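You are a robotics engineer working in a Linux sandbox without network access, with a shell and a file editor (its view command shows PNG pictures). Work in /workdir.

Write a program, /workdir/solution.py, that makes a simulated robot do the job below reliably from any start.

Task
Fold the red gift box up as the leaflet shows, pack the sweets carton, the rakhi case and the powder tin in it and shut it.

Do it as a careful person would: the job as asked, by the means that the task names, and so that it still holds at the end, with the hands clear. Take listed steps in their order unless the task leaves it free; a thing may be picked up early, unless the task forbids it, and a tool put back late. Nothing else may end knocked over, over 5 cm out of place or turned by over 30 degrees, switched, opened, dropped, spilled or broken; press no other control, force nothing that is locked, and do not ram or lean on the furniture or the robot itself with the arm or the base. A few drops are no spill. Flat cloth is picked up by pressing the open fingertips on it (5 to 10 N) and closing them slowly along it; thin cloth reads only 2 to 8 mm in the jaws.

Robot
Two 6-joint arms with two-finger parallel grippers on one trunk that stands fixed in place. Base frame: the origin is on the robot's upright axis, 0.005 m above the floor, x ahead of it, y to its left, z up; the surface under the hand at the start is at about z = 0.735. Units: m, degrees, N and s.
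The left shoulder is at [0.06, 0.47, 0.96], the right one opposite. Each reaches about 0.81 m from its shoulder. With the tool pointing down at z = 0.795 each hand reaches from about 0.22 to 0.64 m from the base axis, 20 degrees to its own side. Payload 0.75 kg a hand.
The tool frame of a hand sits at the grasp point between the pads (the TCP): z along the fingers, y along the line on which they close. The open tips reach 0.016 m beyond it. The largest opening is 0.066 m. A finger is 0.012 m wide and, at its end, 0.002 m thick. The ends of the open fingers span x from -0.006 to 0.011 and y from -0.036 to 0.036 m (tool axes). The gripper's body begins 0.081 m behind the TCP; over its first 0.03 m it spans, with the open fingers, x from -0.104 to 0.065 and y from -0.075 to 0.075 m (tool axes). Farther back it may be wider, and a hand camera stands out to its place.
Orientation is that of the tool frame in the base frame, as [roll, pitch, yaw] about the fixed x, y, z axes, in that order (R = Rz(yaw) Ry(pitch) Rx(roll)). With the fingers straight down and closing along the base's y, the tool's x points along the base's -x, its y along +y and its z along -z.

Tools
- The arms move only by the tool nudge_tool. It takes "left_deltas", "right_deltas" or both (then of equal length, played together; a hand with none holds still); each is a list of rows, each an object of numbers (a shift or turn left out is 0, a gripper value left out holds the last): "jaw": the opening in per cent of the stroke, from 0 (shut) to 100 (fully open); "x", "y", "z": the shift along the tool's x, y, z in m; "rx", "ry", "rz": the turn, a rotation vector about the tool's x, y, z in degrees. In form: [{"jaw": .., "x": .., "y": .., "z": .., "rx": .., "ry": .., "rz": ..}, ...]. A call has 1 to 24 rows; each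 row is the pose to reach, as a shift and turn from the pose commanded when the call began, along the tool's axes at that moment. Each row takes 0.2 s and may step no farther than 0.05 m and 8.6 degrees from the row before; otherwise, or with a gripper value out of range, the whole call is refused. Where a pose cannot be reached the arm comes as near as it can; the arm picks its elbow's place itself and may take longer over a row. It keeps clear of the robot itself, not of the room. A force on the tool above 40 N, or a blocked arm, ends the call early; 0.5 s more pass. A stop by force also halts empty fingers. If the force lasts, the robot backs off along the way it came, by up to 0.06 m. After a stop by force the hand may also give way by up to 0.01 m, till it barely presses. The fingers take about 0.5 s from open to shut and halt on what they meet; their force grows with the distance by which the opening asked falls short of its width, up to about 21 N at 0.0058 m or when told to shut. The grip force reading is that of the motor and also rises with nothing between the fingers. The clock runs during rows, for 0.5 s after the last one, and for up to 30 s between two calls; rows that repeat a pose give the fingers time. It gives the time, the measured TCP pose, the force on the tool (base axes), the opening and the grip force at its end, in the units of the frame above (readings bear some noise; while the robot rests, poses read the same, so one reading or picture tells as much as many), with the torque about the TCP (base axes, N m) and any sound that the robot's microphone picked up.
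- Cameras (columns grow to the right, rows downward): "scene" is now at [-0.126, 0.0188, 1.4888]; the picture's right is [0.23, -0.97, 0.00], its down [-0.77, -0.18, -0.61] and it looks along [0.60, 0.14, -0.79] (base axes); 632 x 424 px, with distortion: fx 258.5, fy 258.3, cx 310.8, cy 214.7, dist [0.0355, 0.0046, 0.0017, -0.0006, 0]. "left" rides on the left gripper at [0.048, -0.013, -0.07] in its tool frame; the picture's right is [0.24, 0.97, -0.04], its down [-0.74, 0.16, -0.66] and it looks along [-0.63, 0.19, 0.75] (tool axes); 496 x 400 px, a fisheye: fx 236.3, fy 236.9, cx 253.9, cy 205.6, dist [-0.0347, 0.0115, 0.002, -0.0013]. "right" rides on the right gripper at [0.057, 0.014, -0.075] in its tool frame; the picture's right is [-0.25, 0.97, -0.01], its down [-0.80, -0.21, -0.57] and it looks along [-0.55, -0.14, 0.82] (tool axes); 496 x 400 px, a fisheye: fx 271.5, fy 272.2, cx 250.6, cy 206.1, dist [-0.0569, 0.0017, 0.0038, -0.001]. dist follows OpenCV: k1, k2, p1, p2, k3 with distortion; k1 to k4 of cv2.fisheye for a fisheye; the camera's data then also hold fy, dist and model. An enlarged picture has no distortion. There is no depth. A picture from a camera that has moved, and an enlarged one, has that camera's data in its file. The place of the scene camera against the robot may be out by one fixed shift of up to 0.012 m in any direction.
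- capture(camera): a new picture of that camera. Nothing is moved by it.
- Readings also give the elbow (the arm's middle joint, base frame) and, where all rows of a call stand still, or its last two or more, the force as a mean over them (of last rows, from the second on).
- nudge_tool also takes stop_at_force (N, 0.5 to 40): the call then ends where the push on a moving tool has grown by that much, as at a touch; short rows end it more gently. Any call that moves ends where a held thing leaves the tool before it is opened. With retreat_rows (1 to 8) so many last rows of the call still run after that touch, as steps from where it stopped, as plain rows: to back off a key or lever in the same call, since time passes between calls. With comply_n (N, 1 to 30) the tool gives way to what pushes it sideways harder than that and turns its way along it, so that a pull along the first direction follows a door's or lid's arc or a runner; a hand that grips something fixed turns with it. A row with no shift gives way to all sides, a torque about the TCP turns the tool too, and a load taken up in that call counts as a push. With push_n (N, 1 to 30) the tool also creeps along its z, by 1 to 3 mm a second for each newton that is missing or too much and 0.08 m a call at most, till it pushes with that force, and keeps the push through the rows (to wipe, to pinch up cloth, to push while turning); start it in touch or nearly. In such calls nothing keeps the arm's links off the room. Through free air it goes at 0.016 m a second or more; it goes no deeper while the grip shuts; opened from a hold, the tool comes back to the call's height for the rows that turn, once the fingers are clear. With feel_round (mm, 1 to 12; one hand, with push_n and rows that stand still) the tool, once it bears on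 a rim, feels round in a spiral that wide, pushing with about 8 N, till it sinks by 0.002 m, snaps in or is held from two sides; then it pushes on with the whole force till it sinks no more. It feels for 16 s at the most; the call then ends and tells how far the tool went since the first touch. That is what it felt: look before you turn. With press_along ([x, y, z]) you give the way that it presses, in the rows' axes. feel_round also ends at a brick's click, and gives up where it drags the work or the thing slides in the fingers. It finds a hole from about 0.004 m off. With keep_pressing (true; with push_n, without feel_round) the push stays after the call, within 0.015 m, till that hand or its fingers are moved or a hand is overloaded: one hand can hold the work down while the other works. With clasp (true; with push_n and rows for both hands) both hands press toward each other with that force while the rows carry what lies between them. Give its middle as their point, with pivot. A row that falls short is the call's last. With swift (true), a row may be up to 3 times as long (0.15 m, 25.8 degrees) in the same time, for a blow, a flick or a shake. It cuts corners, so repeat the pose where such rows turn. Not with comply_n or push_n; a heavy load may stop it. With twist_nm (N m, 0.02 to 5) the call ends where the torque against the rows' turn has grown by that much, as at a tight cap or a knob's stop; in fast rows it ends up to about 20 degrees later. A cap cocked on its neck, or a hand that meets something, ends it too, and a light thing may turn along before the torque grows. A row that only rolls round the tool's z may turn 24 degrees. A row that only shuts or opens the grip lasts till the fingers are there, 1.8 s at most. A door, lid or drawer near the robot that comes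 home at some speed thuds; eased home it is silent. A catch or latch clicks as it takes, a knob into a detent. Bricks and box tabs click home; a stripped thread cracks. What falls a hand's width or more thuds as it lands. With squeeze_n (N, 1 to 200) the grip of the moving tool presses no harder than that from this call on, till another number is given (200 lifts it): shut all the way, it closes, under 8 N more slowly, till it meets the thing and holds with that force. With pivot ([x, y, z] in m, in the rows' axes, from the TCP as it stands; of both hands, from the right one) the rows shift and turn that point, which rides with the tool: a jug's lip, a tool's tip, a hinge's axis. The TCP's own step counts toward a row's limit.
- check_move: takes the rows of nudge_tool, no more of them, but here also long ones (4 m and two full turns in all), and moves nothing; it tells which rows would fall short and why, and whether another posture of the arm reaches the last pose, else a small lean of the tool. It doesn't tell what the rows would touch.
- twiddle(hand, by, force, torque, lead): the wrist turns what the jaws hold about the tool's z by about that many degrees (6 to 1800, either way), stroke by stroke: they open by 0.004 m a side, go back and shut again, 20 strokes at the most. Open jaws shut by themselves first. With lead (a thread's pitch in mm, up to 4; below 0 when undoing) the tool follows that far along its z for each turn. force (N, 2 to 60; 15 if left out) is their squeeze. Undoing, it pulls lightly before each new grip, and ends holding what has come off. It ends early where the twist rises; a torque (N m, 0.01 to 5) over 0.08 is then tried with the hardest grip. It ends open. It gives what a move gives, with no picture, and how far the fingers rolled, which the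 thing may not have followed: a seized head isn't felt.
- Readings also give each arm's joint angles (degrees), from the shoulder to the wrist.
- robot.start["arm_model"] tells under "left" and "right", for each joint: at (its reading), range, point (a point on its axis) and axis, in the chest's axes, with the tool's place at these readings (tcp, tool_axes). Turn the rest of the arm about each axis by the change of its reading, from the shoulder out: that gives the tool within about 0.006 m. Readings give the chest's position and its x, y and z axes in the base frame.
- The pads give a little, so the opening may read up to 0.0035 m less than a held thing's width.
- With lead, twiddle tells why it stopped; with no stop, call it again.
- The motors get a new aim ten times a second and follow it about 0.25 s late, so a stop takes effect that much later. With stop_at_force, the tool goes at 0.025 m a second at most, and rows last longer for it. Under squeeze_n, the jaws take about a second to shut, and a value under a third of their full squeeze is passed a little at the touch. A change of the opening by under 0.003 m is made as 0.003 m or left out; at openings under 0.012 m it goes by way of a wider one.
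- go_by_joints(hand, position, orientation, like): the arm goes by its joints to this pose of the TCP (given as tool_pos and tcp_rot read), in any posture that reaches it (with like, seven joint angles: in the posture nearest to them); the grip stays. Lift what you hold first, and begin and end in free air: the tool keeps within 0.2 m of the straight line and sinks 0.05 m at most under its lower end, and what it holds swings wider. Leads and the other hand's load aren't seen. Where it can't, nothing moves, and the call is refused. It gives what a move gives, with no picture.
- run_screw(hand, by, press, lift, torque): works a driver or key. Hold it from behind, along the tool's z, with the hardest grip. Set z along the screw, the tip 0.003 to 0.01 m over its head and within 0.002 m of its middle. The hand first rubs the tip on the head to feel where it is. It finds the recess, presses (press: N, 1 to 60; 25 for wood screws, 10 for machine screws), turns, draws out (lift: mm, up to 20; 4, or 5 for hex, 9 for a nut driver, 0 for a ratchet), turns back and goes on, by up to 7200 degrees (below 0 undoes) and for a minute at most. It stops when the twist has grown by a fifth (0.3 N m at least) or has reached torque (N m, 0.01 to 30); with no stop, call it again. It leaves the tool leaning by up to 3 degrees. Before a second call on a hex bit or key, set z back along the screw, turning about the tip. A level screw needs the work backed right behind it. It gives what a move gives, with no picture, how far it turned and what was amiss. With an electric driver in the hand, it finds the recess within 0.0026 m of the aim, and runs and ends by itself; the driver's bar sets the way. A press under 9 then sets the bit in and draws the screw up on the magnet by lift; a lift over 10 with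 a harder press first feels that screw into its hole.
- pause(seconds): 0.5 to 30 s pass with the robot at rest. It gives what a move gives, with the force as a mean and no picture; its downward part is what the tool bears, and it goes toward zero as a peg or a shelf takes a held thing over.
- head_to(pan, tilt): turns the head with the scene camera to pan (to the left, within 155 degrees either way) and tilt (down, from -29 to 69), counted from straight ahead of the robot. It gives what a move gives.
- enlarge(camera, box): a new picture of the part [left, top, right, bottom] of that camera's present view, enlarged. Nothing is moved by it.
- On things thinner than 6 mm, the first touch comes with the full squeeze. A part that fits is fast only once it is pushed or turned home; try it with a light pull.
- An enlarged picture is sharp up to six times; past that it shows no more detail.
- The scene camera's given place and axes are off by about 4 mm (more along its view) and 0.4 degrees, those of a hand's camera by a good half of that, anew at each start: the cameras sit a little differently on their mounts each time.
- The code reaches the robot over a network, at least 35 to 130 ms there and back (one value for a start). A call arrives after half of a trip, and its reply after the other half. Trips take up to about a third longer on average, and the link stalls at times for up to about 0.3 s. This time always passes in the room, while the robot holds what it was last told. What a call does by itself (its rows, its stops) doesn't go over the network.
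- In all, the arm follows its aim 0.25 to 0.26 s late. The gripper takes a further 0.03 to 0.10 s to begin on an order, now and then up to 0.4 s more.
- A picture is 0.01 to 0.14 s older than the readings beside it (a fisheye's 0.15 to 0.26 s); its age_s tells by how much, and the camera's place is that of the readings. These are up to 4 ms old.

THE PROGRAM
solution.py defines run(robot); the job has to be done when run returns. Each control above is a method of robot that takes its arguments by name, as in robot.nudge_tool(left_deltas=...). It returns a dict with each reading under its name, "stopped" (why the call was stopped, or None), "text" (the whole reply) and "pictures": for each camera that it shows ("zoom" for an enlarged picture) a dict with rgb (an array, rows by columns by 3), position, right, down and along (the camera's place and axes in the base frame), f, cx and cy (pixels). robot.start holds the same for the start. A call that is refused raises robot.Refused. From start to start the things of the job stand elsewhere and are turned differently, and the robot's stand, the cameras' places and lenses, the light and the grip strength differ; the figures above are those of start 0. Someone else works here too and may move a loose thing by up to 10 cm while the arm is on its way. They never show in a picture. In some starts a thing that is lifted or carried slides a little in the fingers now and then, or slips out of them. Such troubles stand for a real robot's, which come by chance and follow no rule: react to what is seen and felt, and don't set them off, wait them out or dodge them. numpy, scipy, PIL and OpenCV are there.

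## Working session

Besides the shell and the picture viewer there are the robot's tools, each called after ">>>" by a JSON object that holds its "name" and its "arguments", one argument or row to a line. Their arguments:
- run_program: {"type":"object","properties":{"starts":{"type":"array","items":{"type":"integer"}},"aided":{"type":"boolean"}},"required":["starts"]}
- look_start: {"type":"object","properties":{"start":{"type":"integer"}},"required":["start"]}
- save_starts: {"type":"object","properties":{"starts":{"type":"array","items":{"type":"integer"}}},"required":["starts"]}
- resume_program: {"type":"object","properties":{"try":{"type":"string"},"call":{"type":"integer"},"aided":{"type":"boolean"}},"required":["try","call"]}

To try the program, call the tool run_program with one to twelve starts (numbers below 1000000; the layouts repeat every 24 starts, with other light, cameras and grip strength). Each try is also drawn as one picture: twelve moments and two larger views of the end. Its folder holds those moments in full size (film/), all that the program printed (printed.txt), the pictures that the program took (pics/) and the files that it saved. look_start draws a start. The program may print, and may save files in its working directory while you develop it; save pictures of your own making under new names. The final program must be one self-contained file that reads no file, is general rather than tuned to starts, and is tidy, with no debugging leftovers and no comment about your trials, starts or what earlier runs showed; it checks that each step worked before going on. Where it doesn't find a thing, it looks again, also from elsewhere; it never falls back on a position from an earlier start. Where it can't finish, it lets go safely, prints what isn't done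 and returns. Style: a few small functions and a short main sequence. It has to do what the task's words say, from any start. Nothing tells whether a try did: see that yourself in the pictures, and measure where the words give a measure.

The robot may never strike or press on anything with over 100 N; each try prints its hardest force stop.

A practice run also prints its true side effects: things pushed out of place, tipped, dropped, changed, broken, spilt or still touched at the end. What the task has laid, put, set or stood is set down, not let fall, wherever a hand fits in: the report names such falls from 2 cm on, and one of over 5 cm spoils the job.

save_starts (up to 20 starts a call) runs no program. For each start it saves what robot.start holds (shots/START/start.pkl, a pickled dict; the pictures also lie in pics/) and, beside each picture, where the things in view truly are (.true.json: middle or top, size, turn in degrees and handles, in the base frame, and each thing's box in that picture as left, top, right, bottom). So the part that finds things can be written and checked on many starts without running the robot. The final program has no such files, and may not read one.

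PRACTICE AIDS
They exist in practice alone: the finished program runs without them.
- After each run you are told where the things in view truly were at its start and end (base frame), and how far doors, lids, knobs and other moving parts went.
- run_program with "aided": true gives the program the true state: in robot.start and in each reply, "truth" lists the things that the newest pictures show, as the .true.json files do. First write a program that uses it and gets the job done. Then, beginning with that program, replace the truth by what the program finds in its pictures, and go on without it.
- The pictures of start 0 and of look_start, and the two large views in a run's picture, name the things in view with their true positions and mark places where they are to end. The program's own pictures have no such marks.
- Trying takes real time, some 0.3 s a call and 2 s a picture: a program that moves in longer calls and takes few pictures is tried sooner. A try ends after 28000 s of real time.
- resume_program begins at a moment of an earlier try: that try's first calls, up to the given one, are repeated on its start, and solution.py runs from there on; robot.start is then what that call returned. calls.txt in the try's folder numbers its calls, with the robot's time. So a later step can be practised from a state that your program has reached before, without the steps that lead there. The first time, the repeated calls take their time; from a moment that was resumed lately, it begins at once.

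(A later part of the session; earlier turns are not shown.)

```bash
cd /workdir && cat src/c_motion.py src/d_survey.py dev/devtools.py dev/e1.py
```

```text
# ---------------------------------------------------------------- moving

class Failed(Exception):
    """A step did not work."""


def require(condition, complaint):
    if not condition:
        raise Failed(complaint)


class Block:
    """A cuboid that stands on its frame's origin."""

    def __init__(self, frame, size):
        self.frame, self.size = frame, np.array(size, float)

    def distance(self, points, axes=3):
        """Signed distance from points; with two axes, that from its footprint."""
        gaps = (abs((points - self.frame[:3, 3]) @ self.frame[:3, :3] - Z * self.size / 2) - self.size / 2)[..., :axes]
        return norm(np.maximum(gaps, 0), axis=-1) + np.minimum(gaps.max(-1), 0)


DECK = Block(pose([DECK_EDGE - 500, 0, 0]), [1000, 3000, DECK_TOP])
PLENTY = 25


def attitude(azimuth, lean, roll=0):
    """Fingers pointing down, leaning so that they point toward an azimuth, rolled about their length."""
    return rot(Z * azimuth) @ rot(-Y * lean) @ rot(Z * roll) @ DOWN


def bearing(v):
    return np.degrees(np.arctan2(v[1], v[0]))


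def shortfall(margins):
    return (np.maximum(PLENTY - np.asarray(margins), 0) ** 3).sum()


PARK = {"left": pose([250, 560, 1020], attitude(20, 0)), "right": pose([250, -600, 1020], attitude(-20, 0))}


class Rig:
    """The robot, with its arms' sag, friction and calibration errors made up for, and what it knows of the table."""

    def __init__(self, robot):
        self.robot, self.reply, self.belief = robot, robot.start, Belief()
        self.wide, self.blocks = None, {}
        self.command, self.aim, self.heading, self.push, self.bias = {}, {}, {}, {}, {}
        for hand in HANDS:
            self.restart(hand, self.reading(hand))

    def restart(self, hand, command):
        self.command[hand], self.aim[hand] = command, self.q(hand)
        self.heading[hand], self.push[hand], self.bias[hand] = np.zeros(6), np.zeros(3), np.zeros(6)

    def reading(self, hand):
        R = Rotation.from_euler("xyz", self.reply[hand + "_tcp_rot"], degrees=True).as_matrix()
        return pose(1000 * np.array(self.reply[hand + "_tool_pos"]), R) @ pose(TCP_TO_TIP)

    def q(self, hand):
        return joints(hand, self.reading(hand))

    def tip(self, hand):
        return true_tip(self.belief.x, hand, self.q(hand))

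    def aimed(self, hand):
        return true_tip(self.belief.x, hand, self.aim[hand])

    def opening(self, hand):
        return 1000 * self.reply[hand + "_grip_width"]

    def solve(self, hand, T):
        return joints(hand, inv(arm_base(self.belief.x, hand)) @ T) - self.belief.x[ERRORS[hand]][12:]

    def view(self, camera, window=None):
        reply = self.robot.enlarge(camera=camera, box=window) if window else self.robot.capture(camera=camera)
        picture = reply["pictures"]["zoom" if window else camera]
        return View(camera, picture, {h: self.q(h) for h in HANDS}, {h: self.opening(h) for h in HANDS})

    def close_up(self, point, half):
        """An enlarged picture from the head around a point."""
        u, v = self.wide.pixels(apply(inv(camera_pose(self.belief.x, self.wide)), point))
        height, width = self.wide.rgb.shape[:2]
        u, v = int(np.clip(u, 1.5 * half, width - 1.5 * half)), int(np.clip(v, half, height - half))
        return self.view("scene", [u - 3 * half // 2, v - half, u + 3 * half // 2, v + half])

    def overview(self):
        return self.close_up(apply(self.belief.box, (0, -55, 25)), 64)

    def look(self, *hands, doubts=(), shift=4):
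        """Update the belief from the head and some hands, searching for the box if need be; returns how far it has moved."""
        belief, before = self.belief, self.belief.box
        views = [self.overview()] + [self.view(hand) for hand in hands]
        belief.loosen(shift, shift / 2, hands)
        if belief.update(views, doubts) <= SEEN:
            belief.x = locate(belief.x, self.view("scene"), range(-45, 46, 3), 160)
            belief.loosen(10, 4)
            require(belief.update([self.overview()] + views[1:], doubts) > SEEN, "the box doesn't look as it should")
        return norm(apply(belief.box, PANELS["floor"][1]) - apply(before, PANELS["floor"][1]), axis=1).max()

    def body(self, hand, T=None, opening=66):
        return arm_balls(hand, joints(hand, self.aimed(hand) if T is None else T), opening)

    def margins(self, hand, T, opening=66, other=None):
        """The margins that a pose leaves to the joints' ends, the deck, the table, the things on it and the other arm."""
        q = joints(hand, T)
        centres, radii = (part[:-7] for part in arm_balls(hand, q, opening))
        bulky = radii > 20
        margins = [(q[2] - 32) * 1.5, (68 - q[1]) * 5, (170 - q[2]) * 3, min(q[4] - 14, 122 - q[4]) * 2, 166 - abs(q[[3, 5]]).max(),
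                   3 * (605 - norm(apply(T, -WRIST_TO_TIP) - SHOULDER[hand])), (centres[:, 2] - radii)[bulky].min() - self.belief.x[2] - 5,
                   (DECK.distance(centres) - radii).min()]
        margins += [(block.distance(centres[bulky]) - radii[bulky]).min() for block in self.blocks.values()]
        if other:
            margins.append((norm(centres[:, None] - other[0], axis=2) - radii[:, None] - other[1]).min() - 8)
        return margins

    def cramp(self, hand, poses, opening=66, other=None):
        return shortfall(np.min([self.margins(hand, T, opening, other) for T in poses], axis=0))

    def roomiest(self, hand, ways, poses, opening=66, other=None):
        """Of some ways, the one whose poses leave the most room; the first of those that leave plenty."""
        return min(ways, key=lambda way: self.cramp(hand, poses(way), opening, other))

    def wait(self, seconds):
        self.reply = self.robot.pause(seconds=seconds)

    def command_for(self, hand, q, push, heading):
        """The pose to command so that the joints, coming with a heading, rest at q while the fingertips push."""
        sag, friction = sag_and_friction(hand, q, push)
        return chain(hand, q - sag + friction * heading + self.bias[hand])[0]

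    def stages(self, hand, path, step, jaws):
        """A path, with an opening at each pose, cut into short steps."""
        stages = [(self.aimed(hand), self.opening(hand))]
        for T, jaw in zip(path, jaws):
            start, opening = stages[-1]
            n = max(norm((T - start)[:3, 3]) / step, norm(rotvec(inv(start) @ T)) / min(7, 1.2 * step),
                    abs(self.solve(hand, T) - self.solve(hand, start)).max() / 10)
            stages += [(blend(start, T, t), opening + t * (jaw - opening)) for t in np.linspace(0, 1, int(n - 1e-6) + 2)[1:]]
        return stages[1:]

    def rows(self, hand, path, step, jaw=None, push=(0, 0, 0)):
        """The commands that take the fingertips along a path and then push with a force.

        jaw is the opening to take at once, or a list of openings to pass through, one for each pose."""
        stages = [(T, opening if np.ndim(jaw) else jaw, self.push[hand] if norm(push) else push)
                  for T, opening in self.stages(hand, path, step, jaw if np.ndim(jaw) else [0] * len(path))]
        commands = [(self.command[hand], None)]
        for T, opening, force in stages + [(*stages[-1][:2], push)] * (not np.allclose(stages[-1][2], push)):
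            before, q = (self.aim[hand], self.push[hand]), self.solve(hand, T)
            strain = sag_and_friction(hand, q, before[1])[0] - sag_and_friction(hand, q, force)[0]
            heading = np.clip(self.heading[hand] + (q - before[0] + strain) / 0.06, -1, 1)
            if step < 10 and norm((self.command_for(hand, *before, heading) - commands[-1][0])[:3, 3]) > 4:
                commands.append((self.command_for(hand, *before, heading), None))
            commands.append((self.command_for(hand, q, force, heading), opening))
            self.aim[hand], self.push[hand], self.heading[hand] = q, np.array(force, float), heading
        rows = []
        for (A, _), (B, opening) in zip(commands, commands[1:]):
            n = int(max(norm((B - A)[:3, 3]) / 46, norm(rotvec(inv(A) @ B)) / 8.3)) + 1
            rows += [(blend(A, B, (i + 1) / n), opening) for i in range(n)]
        return rows

    def send(self, rows, **options):
        """Play each hand's rows; the hands' lists are of one length."""
        while any(rows.values()):
            shifts = {hand: [inv(self.command[hand] @ pose(-TCP_TO_TIP)) @ T @ pose(-TCP_TO_TIP) for T, _ in rows[hand][:24]]
                      for hand in rows}
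            n = min(np.argmax([norm(rotvec(D)) > 100 for D in part] + [True]) for part in shifts.values())
            deltas = {hand + "_deltas": [delta(D, jaw) for D, (_, jaw) in zip(shifts[hand][:n], rows[hand])] for hand in rows}
            self.reply = self.robot.nudge_tool(**deltas, **options)
            trouble = self.reply["stopped"] or "out of reach" in self.reply["text"] and "an arm fell short"
            for hand in rows:
                self.command[hand], rows[hand] = rows[hand][n - 1][0], rows[hand][n:]
                if trouble:
                    self.restart(hand, self.command_for(hand, self.q(hand), np.zeros(3), 0))
            require(not trouble, trouble)

    def move(self, hand, *path, step=25.0, jaw=None, push=(0, 0, 0), rest=0, **options):
        rows = self.rows(hand, path, step, jaw, push)
        self.send({hand: rows + rows[-1:] * rest}, **options)

    def move_both(self, left, right, step):
        rows = {"left": self.rows("left", left, step), "right": self.rows("right", right, step)}
        n = max(map(len, rows.values()))
        self.send({hand: [part[i * len(part) // n] for i in range(n)] for hand, part in rows.items()})

    def grip(self, hand, opening, force=25, rest=3):
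        """Open or shut the jaws where they are; returns the opening."""
        self.send({hand: [(self.command[hand], opening)] * rest}, squeeze_n=force)
        return self.opening(hand)

    def clear_height(self):
        """Above this height the fingertips pass over the box and the gifts."""
        return max(edges_in_space(self.belief.x)[0][:, 2].max() + 35, self.belief.x[2] + 75)

    def travel(self, hand, T, **options):
        """Go up, across and down to a pose, turning the way that the joints allow."""
        start, end = (pose(Z * max(0, self.clear_height() - P[2, 3])) @ P for P in (self.aimed(hand), T))
        first, last = joints(hand, start), joints(hand, end)
        across = [pose((start + t * (end - start))[:3, 3], chain(hand, first + t * (last - first))[0][:3, :3])
                  for t in np.linspace(0, 1, int(abs(last - first).max() / 30) + 2)]
        self.move(hand, *across, T, step=40, **options)

    def settle(self, hand, within=0.7):
        """In free air, correct the command until the fingertips are where they should be."""
        goal = self.aimed(hand)
        for _ in range(3):
            if norm((self.tip(hand) - goal)[:3, 3]) < within:
                break
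            friction = sag_and_friction(hand, self.q(hand))[1]
            lead = self.aim[hand] - self.q(hand) + friction * self.heading[hand]
            self.heading[hand] = np.clip(lead / friction, -1, 1)
            self.bias[hand] += lead - friction * self.heading[hand]
            self.aim[hand] = self.q(hand)
            self.move(hand, goal, step=9)

    def home(self, hand):
        """Go by the joints to the parking place, which also makes the commanded pose known."""
        T = PARK[hand]
        self.reply = self.robot.go_by_joints(hand=hand, position=(apply(T, -TCP_TO_TIP) / 1000).tolist(),
                                             orientation=Rotation.from_matrix(T[:3, :3]).as_euler("xyz", degrees=True).tolist(),
                                             like=np.insert(joints(hand, T), 2, 0).tolist())
        self.restart(hand, T)


def delta(D, jaw):
    row = dict(zip(("x", "y", "z", "rx", "ry", "rz"), map(float, [*D[:3, 3] / 1000, *rotvec(D)])))
    return row if jaw is None else row | {"jaw": float(np.clip(jaw / 0.66, 0, 100))}


# ---------------------------------------------------------------- getting to know the table

LOOKOUTS = {"right": [((0, -60, 150), 0, 0, -45), ((20, 30, 90), 0, 0, -125), ((0, -30, 70), 80, 30, -165), ((20, -150, 80), 0, 0, -20),
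                      ((0, -200, 110), 60, 45, -80), ((-30, -30, 70), -90, 30, 150), ((0, 20, 70), 0, 0, 125), ((0, -60, 60), 0, 25, 0)],
            "left": [((-20, 140, 150), 0, 15, 40), ((-30, 120, 90), 0, 15, 110), ((-30, 100, 70), 50, 35, 10), ((0, 80, 70), 0, 25, 0),
                     ((-50, 100, 80), -45, 45, 40), ((-30, 120, 90), 0, 15, -100)]}


def find_blank(rig):
    """Park the arms and find the flat blank from the head."""
    for hand in HANDS:
        rig.home(hand)
    for pan in (-5, -30, 20):
        rig.reply, rig.belief = rig.robot.head_to(pan=pan, tilt=54), Belief()
        rig.wide = rig.view("scene")
        rig.belief.x = locate(rig.belief.x, rig.wide, range(-180, 180, 4), 500)
        if rig.belief.update([rig.overview()]) > SEEN:
            return
    raise Failed("the flat box isn't in sight")


def lookout(rig, hand, point, turn, lean, roll):
    """A pose over the blank, drawn toward the arm's own ground as far as need be."""
    point = apply(rig.belief.box, point)
    inward = unit((SHOULDER[hand] - point) * [1, 1, 0])
    poses = [pose(point + inward * nearer + X * aside, attitude(bearing(-inward) + turn, lean, roll * share))
             for nearer, aside, share in product(range(0, 200, 30), (0, 40, -40), (1, 0.8))]
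    return min(poses, key=lambda T: rig.cramp(hand, [T]) + 30 * norm(T[:3, 3] - point))


def calibrate(rig, hand):
    """Learn an arm's errors from its camera's pictures of the flat blank."""
    belief, running = rig.belief, Belief()
    running.x, running.cov, views = belief.x, belief.cov, []
    for spot in LOOKOUTS[hand]:
        rig.travel(hand, lookout(rig, hand, *spot), jaw=66, rest=2)
        view = rig.view(hand)
        x, cov, share = running.fit([view], (40, 30, 20, 10, 5, 3));log('  cal',hand,'%.2f'%share,len(find_edges(x,view,3)[0]))
        if share > SEEN:
            running.x, running.cov = x, cov
            views.append(view)
    rig.travel(hand, PARK[hand])
    index, _, miss, expected = find_edges(belief.x, rig.overview(), 3)
    require((abs(miss) < 1).sum() > SEEN * len(expected), "the box was moved")
    require(len(views) > 3, f"the {hand} hand's camera doesn't see the box")
    belief.x, belief.cov, _ = belief.fit(views, (4, 3, 2), running.x)


import pickle,time,traceback
np.set_printoptions(precision=1,suppress=True,linewidth=200)
TN={'front wall':'front','wall top':'rim','inner wall':'inner','back wall':'back','lid':'lid','lid flap':'flap'}
for a,b in(('left','far'),('right','near')):
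    for c,d in(('side','side'),('front ear','front ear'),('back ear','back ear'),('lid wing','wing')): TN[a+' '+c]=b+' '+d
def log(*a):
    with open('log.txt','a') as f: print(*a,file=f)
def truth_of(r):
    A={TN[t['name'][13:]]:t['now'] for t in r.get('truth',[]) if t['name'][13:] in TN}
    b=[t for t in r.get('truth',[]) if t['name']=='red gift box']
    return A,(b and (*[round(1000*c) for c in b[0]['centre']],round(wrap(b[0]['yaw']+180)),b[0]['tilt']))
def overlay(x,v):
    im=np.ascontiguousarray(v.data['rgb'][...,::-1]);i,px,n,o=visible_edges(x,v)
    for p,k in zip(px,o): im[int(round(p[1])),int(round(p[0]))]=(255,0,0) if k else (0,255,0)
    return im
class Spy:
    def __init__(s,r): s.r=r;s.start=r.start;s.Refused=r.Refused;s.last=r.start;s.n=0
    def __getattr__(s,k):
        def f(**a):
            s.n+=1;s.last=r=getattr(s.r,k)(**a)
            for l in r['text'].split('\n'):
                if any(w in l for w in('sound','heard','click','thud','short','stopp','microph')): log('  !!',s.n,l[:160])
            return r
        return f
def slim(v): return {k:w for k,w in v.__dict__.items() if k!='rgb'}
def fat(d): return View(d['camera'],d['data'],d['q'],d['openings'])
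def save(rig,tag=''):
    d={k:v for k,v in rig.__dict__.items() if k not in('robot','belief','wide','blocks','reply')}
    pickle.dump(d|{'x':rig.belief.x,'cov':rig.belief.cov,'w':rig.wide and slim(rig.wide),'b':{k:(b.frame,b.size) for k,b in rig.blocks.items()}},open('state%d.pkl'%rig.robot.n,'wb'));log('== saved',rig.robot.n,tag,'t=%.0f'%rig.reply['time_s'])
def load(robot,path):
    rig=Rig(Spy(robot));d=pickle.load(open(path,'rb'));rig.belief.x=d.pop('x');rig.belief.cov=d.pop('cov');rig.wide=fat(d.pop('w'));rig.blocks={k:Block(*b) for k,b in d.pop('b',{}).items()};rig.__dict__.update(d)
    rig.robot.n=int(path.split('state')[-1][:-4]);return rig
def fing(rig,h='right'):
    T=inv(rig.belief.box)@rig.tip(h);j=rig.opening(h);p=apply(T,[(0,j/2,0),(0,-j/2,0)])
    return '%s %s w%.1f F%.1f %s'%(p[0],p[1],j,rig.reply[h+'_grasp_force'],np.round(rig.reply[h+'_force']).astype(int))
def tr(rig,tag,cam,*names):
    rig.overview() if cam=='scene' else rig.view(cam)
    A,b=truth_of(rig.robot.last);log(rig.robot.n,tag,{k:v for k,v in A.items() if any(n in k for n in names)},b)
_look,_view,_update=Rig.look,Rig.view,Belief.update
TRUTHS,SHARES,LAST=[],[],{}
def view2(rig,*a):
    v=_view(rig,*a);v.truth=rig.robot.last.get('truth',[]);v.x=rig.belief.x.copy();v.cov=rig.belief.cov.astype('f4');TRUTHS.append(truth_of(rig.robot.last))
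    d=slim(v);d['data']=dict(d['data'],rgb=cv2.imencode('.png',d['data']['rgb'])[1]);pickle.dump(d,open('v%03d.pkl'%rig.robot.n,'wb'));return v
def update2(b,*a):
    s=_update(b,*a);SHARES.append(round(float(s),2));return s
def look2(rig,*cams,**k):
    TRUTHS.clear();SHARES.clear();bel=rig.belief
    try: return _look(rig,*cams,**k)
    finally:
        A={};b=None
        for a,bb in TRUTHS: A.update(a);b=bb or b
        show=[n for n,v in bel.angles.items() if abs(v-LAST.get(n,0))>3 or abs(A.get(n,v)-v)>4];LAST.update({n:bel.angles[n] for n in show})
        log('   look',rig.robot.n,*SHARES,bel.x[[0,1,5]],b or '',' '.join('%s %.0f/%s'%(n,bel.angles[n],A.get(n,'?')) for n in show))
Rig.look,Rig.view,Belief.update=look2,view2,update2
def run(robot):
    rig=Rig(Spy(robot));t=time.process_time();find_blank(rig);log(SHARES,rig.belief.x[:6],TRUTHS[-1][1],time.process_time()-t)
    for h in HANDS[::-1]: calibrate(rig,h)
    log(rig.belief.x[:6],time.process_time()-t);save(rig)
    T={t['name']:t for t in rig.wide.truth};c=np.array(T['rakhi case']['centre'])*1000
    rig.close_up(c,64);rig.close_up([620,rig.belief.x[1]-60,800],100)
    for n in('sweets carton','rakhi case','powder tin'):
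        c=np.array(T[n]['centre'])*1000;rig.close_up(c,36)
    for n in('sweets carton','powder tin'):
        c=np.array(T[n]['centre'])*1000
        h,P=min([(h,pose(c,attitude(bearing(c-SHOULDER[h]),l))@pose(-70*Z)) for h in HANDS for l in(0,20,35)],key=lambda o:rig.cramp(o[0],[o[1]]))
        rig.travel(h,P,rest=2);rig.view(h);rig.travel(h,PARK[h])
```

```bash
cd /workdir && cat old/src/d_fold.py; cat dev/shut049.py; cat dev/fake.py; cat tmp/mont.py
```

```text
# ---------------------------------------------------------------- folding

SET = 0.6
DWELL = 7


def crease_frame(belief, name, flat=False):
    """Origin on a crease, across from the middle of the panel's end; y away from the parent, z out of its inner face."""
    parent, corners = PANELS[name]
    along = unit(corners[1] - corners[0])
    end = corners[np.cross(along, corners - corners[0]) @ Z > depth(name) - 1].mean(0)
    frame = pose(corners[0] + along * ((end - corners[0]) @ along), np.c_[along, np.cross(Z, along), Z])
    return panel_frames(belief.box, {} if flat else belief.angles)[parent] @ frame


def depth(name):
    corners = PANELS[name][1]
    return (np.cross(unit(corners[1] - corners[0]), corners - corners[0]) @ Z).max()


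def astride(frame, point, opening, tilt=0, flip=0):
    """Jaws across a frame's x axis with the inner fingertip on a point (the outer one for a negative opening)."""
    return frame @ pose(point, rot(X * tilt)) @ pose(Y * opening / 2, rot(Z * 180 * flip) @ DOWN)


def lift_edge(rig, name, enough=24, lean=40):
    """Pinch between a flat panel's edge and its parent's face and rock the hand, until the panel stays part way up."""
    hand, down, belief = "right", -22 * Z, rig.belief
    creases = ["rim", name] if name == "inner" else [name]
    width = depth(name)

    def at(tilt, opening, height=0, way=None):
        return astride(crease_frame(belief, name, flat=True), (0, -7, CARD / 2 + height), opening, tilt, flip if way is None else way)

    def span(angle):
        return 7 + width * np.cos(np.radians(angle + 5))

    flip = rig.roomiest(hand, (0, 1), lambda way: [at(tilt, 66, 0, way) for tilt in (0, lean / 2, lean)])
    rig.rise(hand, 75)
    rig.travel(hand, at(0, 66, 75), jaw=66)
    for _ in range(7):
        rig.move(hand, [at(0, 66, 45)], jaw=66, rest=1)
        rig.look("scene", hand)
        angle = max(0, sum(belief.angles[crease] for crease in creases))
        if angle > enough:
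            return
        wide, tight = min(66, span(angle) + 6), span(angle)
        rig.move(hand, [at(-1.9, wide, 12)], jaw=wide)
        rig.move(hand, [at(-1.9, wide, 5)], step=5)
        rig.settle(hand)
        rig.move(hand, [at(-1.9, wide)], step=3, push=down)
        rig.move(hand, [at(-1.9, tight)], step=3, push=down, jaw=span(angle + 20) - 7, squeeze_n=7, rest=4);log(fing(rig))
        rig.move(hand, [at(14, tight)], step=1.5, push=down)
        rig.move(hand, [at(lean, span(angle + 12) - 2)], step=3, push=down);log(fing(rig))
        rig.wait(4)
        rig.move(hand, [at(lean, wide)], step=3, push=down, jaw=[wide])
        rig.move(hand, [at(lean, wide, 25)])
        for crease in creases:
            belief.expect(crease, (0.5 * angle + 15) / len(creases), 10)
    raise Failed(f"the {name} doesn't come up")


def push_over(rig, name, peak):
    """Sweep a half raised panel past upright with the outer finger, and wait for the crease to take a set."""
    hand, width, frame, start = "right", depth(name), crease_frame(rig.belief, name), rig.belief.angles[name]

    def at(angle, radius, below, way=None):
        point = rot(X * angle) @ (Y * radius) - Z * below
        return astride(frame, point, -66, 0, flip if way is None else way)

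    flip = rig.roomiest(hand, (0, 1), lambda way: [at(start, width, 15, way)])
    rig.rise(hand, 75)
    rig.travel(hand, at(start, width + 8, -50), jaw=66, squeeze_n=200)
    under = min(18, width * np.sin(np.radians(start)) - 3)
    rig.move(hand, [at(start, width + 8, under + 3)], step=15)
    path = [at(angle, width - 1, np.interp(angle, (start, 90), (under, 9))) for angle in np.linspace(start, 90, 7)]
    rig.move(hand, path + [at(angle, width - 9, 0) for angle in np.linspace(100, peak, 5)], step=9)
    rig.wait(DWELL);tr(rig,'peak',hand,name)
    rig.move(hand, [at(110, width - 9, 0), at(85, width - 7, 0), at(80, width + 30, 0)], step=15, rest=1)
    rig.belief.expect(name, SET * peak - 2, 6)
    rig.look(hand)


def hold(rig, path, opening):
    """Press the flat inner wall down with the left hand, clear of a path of the right one."""
    hand, box = "left", rig.belief.box
    others = [np.concatenate(part) for part in zip(*[rig.balls("right", T, opening) for T in path])]
    if norm(rig.push[hand]) and rig.room(hand, rig.aimed(hand), 0, others) > 10:
        return
    options = [box @ pose((x, 168, CARD), attitude(azimuth, tilt, roll))
               for x in (0, 70, -70) for azimuth in (-70, -90, -50, -110, -30) for tilt in (25, 15, 33) for roll in (0, 90, -90)]
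    T = rig.roomiest(hand, options, lambda T: [T], 0, others);log('hold',inv(box)@T[:,3],T[:3,2],rig.room(hand,T,0,others),rig.why)
    if rig.room(hand, T, 0, rig.balls("right", rig.aimed("right"), 66)) < rig.room(hand, T, 0):
        park(rig, "right")
    rig.rise(hand, 90)
    rig.travel(hand, pose(90 * Z) @ T, jaw=0, squeeze_n=200)
    rig.move(hand, [pose(12 * Z) @ T])
    rig.move(hand, [T], step=4, push=-12 * Z)


def park(rig, hand):
    rig.rise(hand, 150)
    rig.travel(hand, PARK[hand])


def slide(rig, name, goal):
    """Pinch an upright wall and slide the box to another pose."""
    hand, start = "right", rig.belief.box
    wall = inv(start) @ crease_frame(rig.belief, name) @ pose(R=rot(X * (rig.belief.angles[name] - 90)))

    def at(box, height, way=None):
        return astride(box @ wall, Z * height, 0, 0, flip if way is None else way)

    flip = rig.roomiest(hand, (0, 1), lambda way: [at(start, 25, way), at(goal, 25, way)])
    rig.rise(hand, 80)
    rig.travel(hand, at(start, 80), jaw=40, squeeze_n=200)
    rig.move(hand, [at(start, 25)], step=15)
    rig.move(hand, [at(start, 25)], jaw=0)
    rig.move(hand, [at(start, 28), at(goal, 28), at(goal, 25)], step=12)
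    rig.move(hand, [at(goal, 25)], jaw=40)
    rig.rise(hand, 100, rest=1)
    rig.belief.x[[0, 1, 5]] = *goal[:2, 3], bearing(goal[:3, 0])
    rig.belief.expect(name, rig.belief.angles[name], 3)
    rig.look("scene", hand, shift=8, turn=4)


def turn_ear(rig, name, peak):
    """Pinch an upright ear from above and roll the hand about its crease."""
    hand, start = "right", rig.belief.angles[name]
    side, end = np.sign(PANELS[name][1][2, :2])

    def at(angle, height=0, way=None):
        ear = panel_frames(rig.belief.box, {PANELS[name][0]: 90, name: angle})[name]
        grip = pose((side * (122 + height), end * 118, CARD / 2), np.c_[side * Y, -Z, -side * X])
        lean, roll = way or flip
        return ear @ grip @ pose(R=rot(Y * lean * side * end) @ rot(Z * roll))

    sweep = np.linspace(start, peak, 15)
    flip = rig.roomiest(hand, [(lean, roll) for lean in (20, 0) for roll in (0, 180)], lambda way: [at(angle, 45, way) for angle in sweep], 0);log(name,flip,[round(rig.room(hand,at(a),0)) for a in sweep])
    hold(rig, [at(angle, height) for angle in sweep for height in (0, 45)], 20)
    rig.rise(hand, 75)
    rig.travel(hand, at(start, 45), jaw=30, rest=1)
    rig.look("scene", hand)
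    rig.move(hand, [at(start)], step=15)
    rig.move(hand, [at(start)], jaw=0, squeeze_n=8, rest=3)
    rig.move(hand, [at(angle) for angle in sweep], step=10)
    rig.wait(DWELL);tr(rig,'peak',hand,name,'side')
    rig.move(hand, [at(angle) for angle in np.linspace(peak, SET * peak, 8)], step=10)
    rig.move(hand, [at(SET * peak)], jaw=20, rest=1)
    rig.rise(hand, 80, rest=1)
    rig.belief.expect(name, SET * peak, 8)
    rig.belief.expect(PANELS[name][0], rig.belief.angles[PANELS[name][0]], 3)
    rig.look("scene", hand)
N=('back','lid','flap')
def run(robot):
    rig=load(robot,'/workdir/runs/046_start0/state511.pkl');bel=rig.belief;B=bel.box
    def pin(z): return B@pose((-55,70,z),attitude(-65,36,90))
    h='left';rig.rise(h,70);rig.travel(h,pin(68));rig.settle(h,1);rig.move(h,[pin(53.5)],step=4,push=-12*Z);log(fing(rig,h))
    h='right';W=58
    def vee(b,l,f,out=0,r=27):
        p=apply(panel_frames(np.eye(4),{'back':b,'lid':l,'flap':f})['flap'],(50,-269-r,0))
        return astride(B,p,-W,min(50,180-b-l-np.degrees(np.arcsin(r*np.sin(np.radians(f))/W))),way)@pose(-out*Z)
    def poses(k):
        nonlocal way;way=k;return [vee(37,16,60),vee(90,78,100)]
    way=0;way=rig.roomiest(h,(0,1),poses)
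    A=bel.angles;b,l,f=A['back'],A['lid'],A['flap']
    rig.travel(h,vee(b,l,f,40),jaw=W,squeeze_n=200)
    for S in([(b,l,f),(54,24,f+5),(72,32,f+5),(82,37,f+3),(89,42,f+3),(90,50,f+5)],[(90,55,85),(89,60,100),(88,65,112)],[(88,71,112)],[(88,75,112),(89,78,106)]):
        rig.move(h,[vee(*s) for s in S],step=8);tr(rig,S[-1],'scene',*N);log(fing(rig,h))
    save(rig)
    def top(l,t): return astride(B,apply(panel_frames(np.eye(4),{'back':90,'lid':l})['lid'],(50,-269+60,0)),W,t,way)
    rig.move(h,[top(78,15)],step=8);tr(rig,'B off','scene',*N)
    rig.move('left',[pin(60),pose((-30,60,40))@pin(60)])
    rig.move(h,[top(90,3)],step=5);tr(rig,'down','scene',*N);log(fing(rig,h));save(rig)
    rig.move(h,[top(90,-1)],step=5,push=-15*Z,rest=3);tr(rig,'pressed','scene',*N);log(fing(rig,h))
    rig.rise(h,200);rig.wait(5);tr(rig,'free','scene',*N);save(rig)
"""Dry run: a perfect robot without physics or pictures, to check reach and margins."""
import sys,os;os.chdir('/workdir/tmp');exec(open('/workdir/solution.py').read())
class Fake:
    t=0
    class Refused(Exception): pass
    start=pickle.load(open('/workdir/shots/0/start.pkl','rb'))
log=print
def send(rig,hand,rows,options):
    T=chain(hand,rig.aim[hand])[0]@pose(-TCP_TO_TIP);r=rig.reply
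    r[hand+'_tool_pos']=T[:3,3]/1000;r[hand+'_tcp_rot']=Rotation.from_matrix(T[:3,:3]).as_euler('xyz',degrees=True)
    for _,j in rows:
        if j is not None: r[hand+'_grip_width']=j/1000
    o=HANDS[hand=='left'];m=[]
    for C,_ in rows[1:]:
        q=joints(hand,C);q=q+sag_and_friction(hand,q,rig.push[hand])[0]
        m.append((rig.room(hand,true_tip(rig.belief.x,hand,q),rig.opening(hand),rig.balls(o,rig.aimed(o),rig.opening(o))),rig.why))
    if min(m)[0]<5: print('  tight',hand,'%.0f %s'%min(m),'line',[f.name+str(f.lineno) for f in __import__('traceback').extract_stack()[-4:-2]],(inv(rig.belief.box)@rig.aimed(hand))[:3,3],rig.aim[hand])
    rig.command[hand]=rows[-1][0];rig.robot.n+=1;Fake.t=getattr(Fake,'t',0)+len(rows)*.2+.4
Rig.send=send;Rig.look=lambda *a,**k:1;Rig.wait=lambda r,s:setattr(Fake,'t',Fake.t+s);tr=tell=sync=save=lambda *a,**k:0
fing=lambda *a:''
_e=Belief.expect
Belief.expect=lambda b,n,a,s:_e(b,n,a+(10 if s==10 else 0),s)
Rig.view=lambda *a,**k:None
def swing(rig,hand,T): rig.command[hand]=T;rig.aim[hand]=joints(hand,T)
Rig.swing=swing
try: run(Fake())
except Failed as e: print('Failed',e)
print('time',Fake.t)
import sys,cv2,numpy as np
def mont(files,out,cols=3,scale=1.0,crop=None):
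    ims=[]
    for f in files:
        im=cv2.imread(f) if isinstance(f,str) else f
        if crop: im=im[crop[1]:crop[3],crop[0]:crop[2]]
        im=cv2.resize(im,None,fx=scale,fy=scale,interpolation=cv2.INTER_CUBIC if scale>1 else cv2.INTER_AREA)
        if isinstance(f,str): cv2.putText(im,f[-28:],(2,12),0,0.4,(0,255,255),1)
        ims.append(im)
    h=max(i.shape[0] for i in ims);w=max(i.shape[1] for i in ims)
    rows=(len(ims)+cols-1)//cols
    M=np.zeros((rows*h,cols*w,3),np.uint8)
    for k,im in enumerate(ims):
        M[k//cols*h:k//cols*h+im.shape[0],k%cols*w:k%cols*w+im.shape[1]]=im
    cv2.imwrite(out,M)
if __name__=='__main__':
    mont(sys.argv[4:],sys.argv[1],int(sys.argv[2]),float(sys.argv[3]))
```

>>> {"name": "run_program", "arguments": {
  "starts": [0,9],
  "aided": true
}}

```text
start 0: the program ran to its end; ended at 92 s after 52 calls; force stops 0; side effects: none; picture: runs/050_start0/film.png
truly, at the start (base frame, m): red gift box middle [0.392, -0.141, 0.736], turned -170.0 degrees; sweets carton middle [0.325, 0.17, 0.755], turned 86.0 degrees; red gift box inside top [0.392, -0.143, 0.737], turned -170.0 degrees; rakhi case middle [0.399, 0.114, 0.754], turned 105.0 degrees; powder tin middle [0.504, 0.105, 0.755], turned 9.0 degrees; small project board middle [0.41, 0.135, 0.741], turned 84.0 degrees; red gift box back wall middle [0.41, -0.241, 0.736], turned to 0.0 degrees (shut 90.0, open 0.0); red gift box inner wall middle [0.364, 0.013, 0.736], turned to -0.0 degrees (shut 90.0, open 0.0); red gift box lid middle [0.427, -0.336, 0.736], turned to -0.0 degrees (shut 90.0, open 0.0); red gift box wall top middle [0.369, -0.014, 0.736], turned to -0.1 degrees (shut 90.0, open 0.0); red gift box left back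 ear middle [0.524, -0.219, 0.736], turned to 0.0 degrees (shut 90.0, open 0.0); red gift box right back ear middle [0.295, -0.26, 0.736], turned to 0.0 degrees (shut 90.0, open 0.0); red gift box front wall middle [0.374, -0.042, 0.736], turned to 0.0 degrees (shut 90.0, open 0.0); red gift box left side middle [0.507, -0.121, 0.736], turned to 0.1 degrees (shut 90.0, open 0.0); red gift box left lid wing middle [0.533, -0.321, 0.736], turned to 0.0 degrees (shut 90.0, open 0.0); red gift box right side middle [0.277, -0.162, 0.736], turned to -0.0 degrees (shut 90.0, open 0.0)
truly, at the end (base frame, m): red gift box middle [0.392, -0.141, 0.736], turned -170.0 degrees; sweets carton middle [0.325, 0.17, 0.755], turned 86.0 degrees; red gift box inside top [0.392, -0.143, 0.737], turned -170.0 degrees; rakhi case middle [0.399, 0.114, 0.754], turned 105.0 degrees; powder tin middle [0.504, 0.105, 0.755], turned 9.0 degrees; red gift box right lid wing middle [0.321, -0.359, 0.736], turned to 0.0 degrees (shut 90.0, open 0.0); red gift box lid flap middle [0.443, -0.427, 0.736], turned to -0.0 degrees (shut 90.0, open 0.0); red gift box lid middle [0.427, -0.336, 0.736], turned to -0.0 degrees (shut 90.0, open 0.0)
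truly, parts that move: red gift box back wall turns from 90 (shut) to 0 (open) degrees: 0 at the start, 0 to 0 on the way, 0 at the end; red gift box inner wall turns from 90 (shut) to 0 (open) degrees: -0 at the start, -0 to -0 on the way, -0 at the end; red gift box lid turns from 90 (shut) to 0 (open) degrees: -0 at the start, -0 to -0 on the way, -0 at the end; red gift box wall top turns from 90 (shut) to 0 (open) degrees: -0.1 at the start, -0.1 to -0.1 on the way, -0.1 at the end; red gift box left back ear turns from 90 (shut) to 0 (open) degrees: 0 at the start, 0 to 0 on the way, 0 at the end; red gift box right back ear turns from 90 (shut) to 0 (open) degrees: 0 at the start, 0 to 0 on the way, 0 at the end; red gift box front wall turns from 90 (shut) to 0 (open) degrees: 0 at the start, 0 to 0 on the way, 0 at the end; red gift box left side turns from 90 (shut) to 0 (open) degrees: 0.1 at the start, 0.1 to 0.1 on the way, 0.1 at the end

start 9: the program ran to its end; ended at 92 s after 52 calls; force stops 0; side effects: none; picture: runs/050_start9/film.png
truly, at the start (base frame, m): red gift box middle [0.404, -0.358, 0.746], turned 167.0 degrees; sweets carton middle [0.528, 0.078, 0.764], turned 127.0 degrees; red gift box inside top [0.404, -0.359, 0.747], turned 167.0 degrees; rakhi case middle [0.475, 0.009, 0.763], turned -14.0 degrees; powder tin middle [0.44, -0.053, 0.764], turned -19.0 degrees; small project board middle [0.48, 0.007, 0.75], turned -25.0 degrees; red gift box back wall middle [0.382, -0.456, 0.746], turned to -0.0 degrees (shut 90.0, open 0.0); red gift box left side middle [0.518, -0.383, 0.746], turned to -0.0 degrees (shut 90.0, open 0.0); red gift box left back ear middle [0.496, -0.481, 0.746], turned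 to 0.0 degrees (shut 90.0, open 0.0); red gift box front wall middle [0.426, -0.259, 0.746], turned to -0.0 degrees (shut 90.0, open 0.0); red gift box right side middle [0.289, -0.332, 0.746], turned to -0.0 degrees (shut 90.0, open 0.0); red gift box lid middle [0.361, -0.551, 0.746], turned to 0.0 degrees (shut 90.0, open 0.0); red gift box right back ear middle [0.268, -0.43, 0.746], turned to 0.0 degrees (shut 90.0, open 0.0); red gift box left front ear middle [0.54, -0.284, 0.746], turned to -0.0 degrees (shut 90.0, open 0.0); red gift box wall top middle [0.432, -0.232, 0.746], turned to -0.0 degrees (shut 90.0, open 0.0); red gift box left lid wing middle [0.465, -0.578, 0.746], turned to 0.0 degrees (shut 90.0, open 0.0)
truly, at the end (base frame, m): red gift box middle [0.404, -0.358, 0.746], turned 167.0 degrees; sweets carton middle [0.528, 0.078, 0.764], turned 127.0 degrees; red gift box inside top [0.404, -0.359, 0.747], turned 167.0 degrees; rakhi case middle [0.475, 0.009, 0.763], turned -14.0 degrees; powder tin middle [0.44, -0.053, 0.764], turned -19.0 degrees; red gift box right lid wing middle [0.255, -0.531, 0.746], turned to 0.0 degrees (shut 90.0, open 0.0); red gift box lid flap middle [0.341, -0.641, 0.746], turned to 0.0 degrees (shut 90.0, open 0.0); red gift box lid middle [0.361, -0.551, 0.746], turned to 0.0 degrees (shut 90.0, open 0.0); red gift box right back ear middle [0.268, -0.43, 0.746], turned to 0.0 degrees (shut 90.0, open 0.0); red gift box back wall middle [0.382, -0.456, 0.746], turned to -0.0 degrees (shut 90.0, open 0.0); red gift box left lid wing middle [0.465, -0.578, 0.746], turned to 0.0 degrees (shut 90.0, open 0.0); red gift box left back ear middle [0.496, -0.481, 0.746], turned to 0.0 degrees (shut 90.0, open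 0.0); red gift box right side middle [0.289, -0.332, 0.746], turned to -0.0 degrees (shut 90.0, open 0.0); red gift box left side middle [0.518, -0.383, 0.746], turned to -0.0 degrees (shut 90.0, open 0.0)
truly, parts that move: red gift box back wall turns from 90 (shut) to 0 (open) degrees: -0 at the start, -0 to -0 on the way, -0 at the end; red gift box left side turns from 90 (shut) to 0 (open) degrees: -0 at the start, -0 to -0 on the way, -0 at the end; red gift box left back ear turns from 90 (shut) to 0 (open) degrees: 0 at the start, 0 to 0 on the way, 0 at the end; red gift box front wall turns from 90 (shut) to 0 (open) degrees: -0 at the start, -0 to -0 on the way, -0 at the end; red gift box right side turns from 90 (shut) to 0 (open) degrees: -0 at the start, -0 to -0 on the way, -0 at the end; red gift box lid turns from 90 (shut) to 0 (open) degrees: 0 at the start, 0 to 0 on the way, 0 at the end; red gift box right back ear turns from 90 (shut) to 0 (open) degrees: 0 at the start, 0 to 0 on the way, 0 at the end; red gift box left front ear turns from 90 (shut) to 0 (open) degrees: -0 at the start, -0 to -0 on the way, -0 at the end
```

```bash
cd /workdir && ./lg 050_start0; ./lg 050_start9; ls runs/050_start9 runs/050_start9/pics; python3 tmp/mont.py tmp/m.png 4 0.62 $(ls runs/050_start9/pics/*.png | tail -24 | head -24)
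```

```text
[0.93] [ 389.2 -152.7 739.2 0. 0. 9.8] (392, -141, 736, 10, 0) 0.3015279980000001
 cal right 0.98 198
 cal right 0.97 205
 cal right 0.95 126
 cal right 0.95 103
 cal right 0.94 164
 cal right 0.95 154
 cal right 0.91 121
 cal right 0.95 98
 cal left 0.82 121
 cal left 0.79 107
 cal left 0.77 94
 cal left 0.93 163
 cal left 0.94 200
 cal left 0.91 154
[ 388.3 -143.5 736.3 0. 0. 9.9] 1.8916175910000002
== saved 41 t=75
[0.93] [ 404.1 -362.1 744.2 0. 0. -12.5] (404, -358, 746, -13, 0) 0.277576857
 cal right 0.97 197
 cal right 0.97 192
 cal right 0.96 126
 cal right 0.44 102
 cal right 0.79 113
 cal right 0.94 168
 cal right 0.96 122
 cal right 0.71 103
 cal left 0.89 157
 cal left 0.36 31
 cal left 0.00 3
 cal left 0.88 215
 cal left 0.91 277
 cal left 0.55 61
[ 403.4 -357.1 744.1 0. 0. -12.5] 1.760943743
== saved 41 t=73
runs/050_start9:
calls.txt
film
film.png
log.txt
pics
printed.txt
solution.py
state41.pkl
v004.pkl
v005.pkl
v007.pkl
v009.pkl
v011.pkl
v013.pkl
v015.pkl
v018.pkl
v020.pkl
v023.pkl
v025.pkl
v027.pkl
v029.pkl
v031.pkl
v033.pkl
v035.pkl
v038.pkl
v041.pkl
v042.pkl
v043.pkl
v044.pkl
v045.pkl
v046.pkl
v048.pkl
v051.pkl

runs/050_start9/pics:
000_left.json
000_left.png
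000_right.json
000_right.png
000_scene.json
000_scene.png
005_scene.json
005_scene.png
006_zoom.json
006_zoom.png
008_right.json
008_right.png
011_right.json
011_right.png
013_right.json
013_right.png
016_right.json
016_right.png
018_right.json
018_right.png
022_right.json
022_right.png
025_right.json
025_right.png
029_right.json
029_right.png
031_zoom.json
031_zoom.png
034_left.json
034_left.png
036_left.json
036_left.png
039_left.json
039_left.png
041_left.json
041_left.png
044_left.json
044_left.png
048_left.json
048_left.png
052_zoom.json
052_zoom.png
053_zoom.json
053_zoom.png
054_zoom.json
054_zoom.png
055_zoom.json
055_zoom.png
056_zoom.json
056_zoom.png
057_zoom.json
057_zoom.png
059_left.json
059_left.png
064_left.json
064_left.png
```

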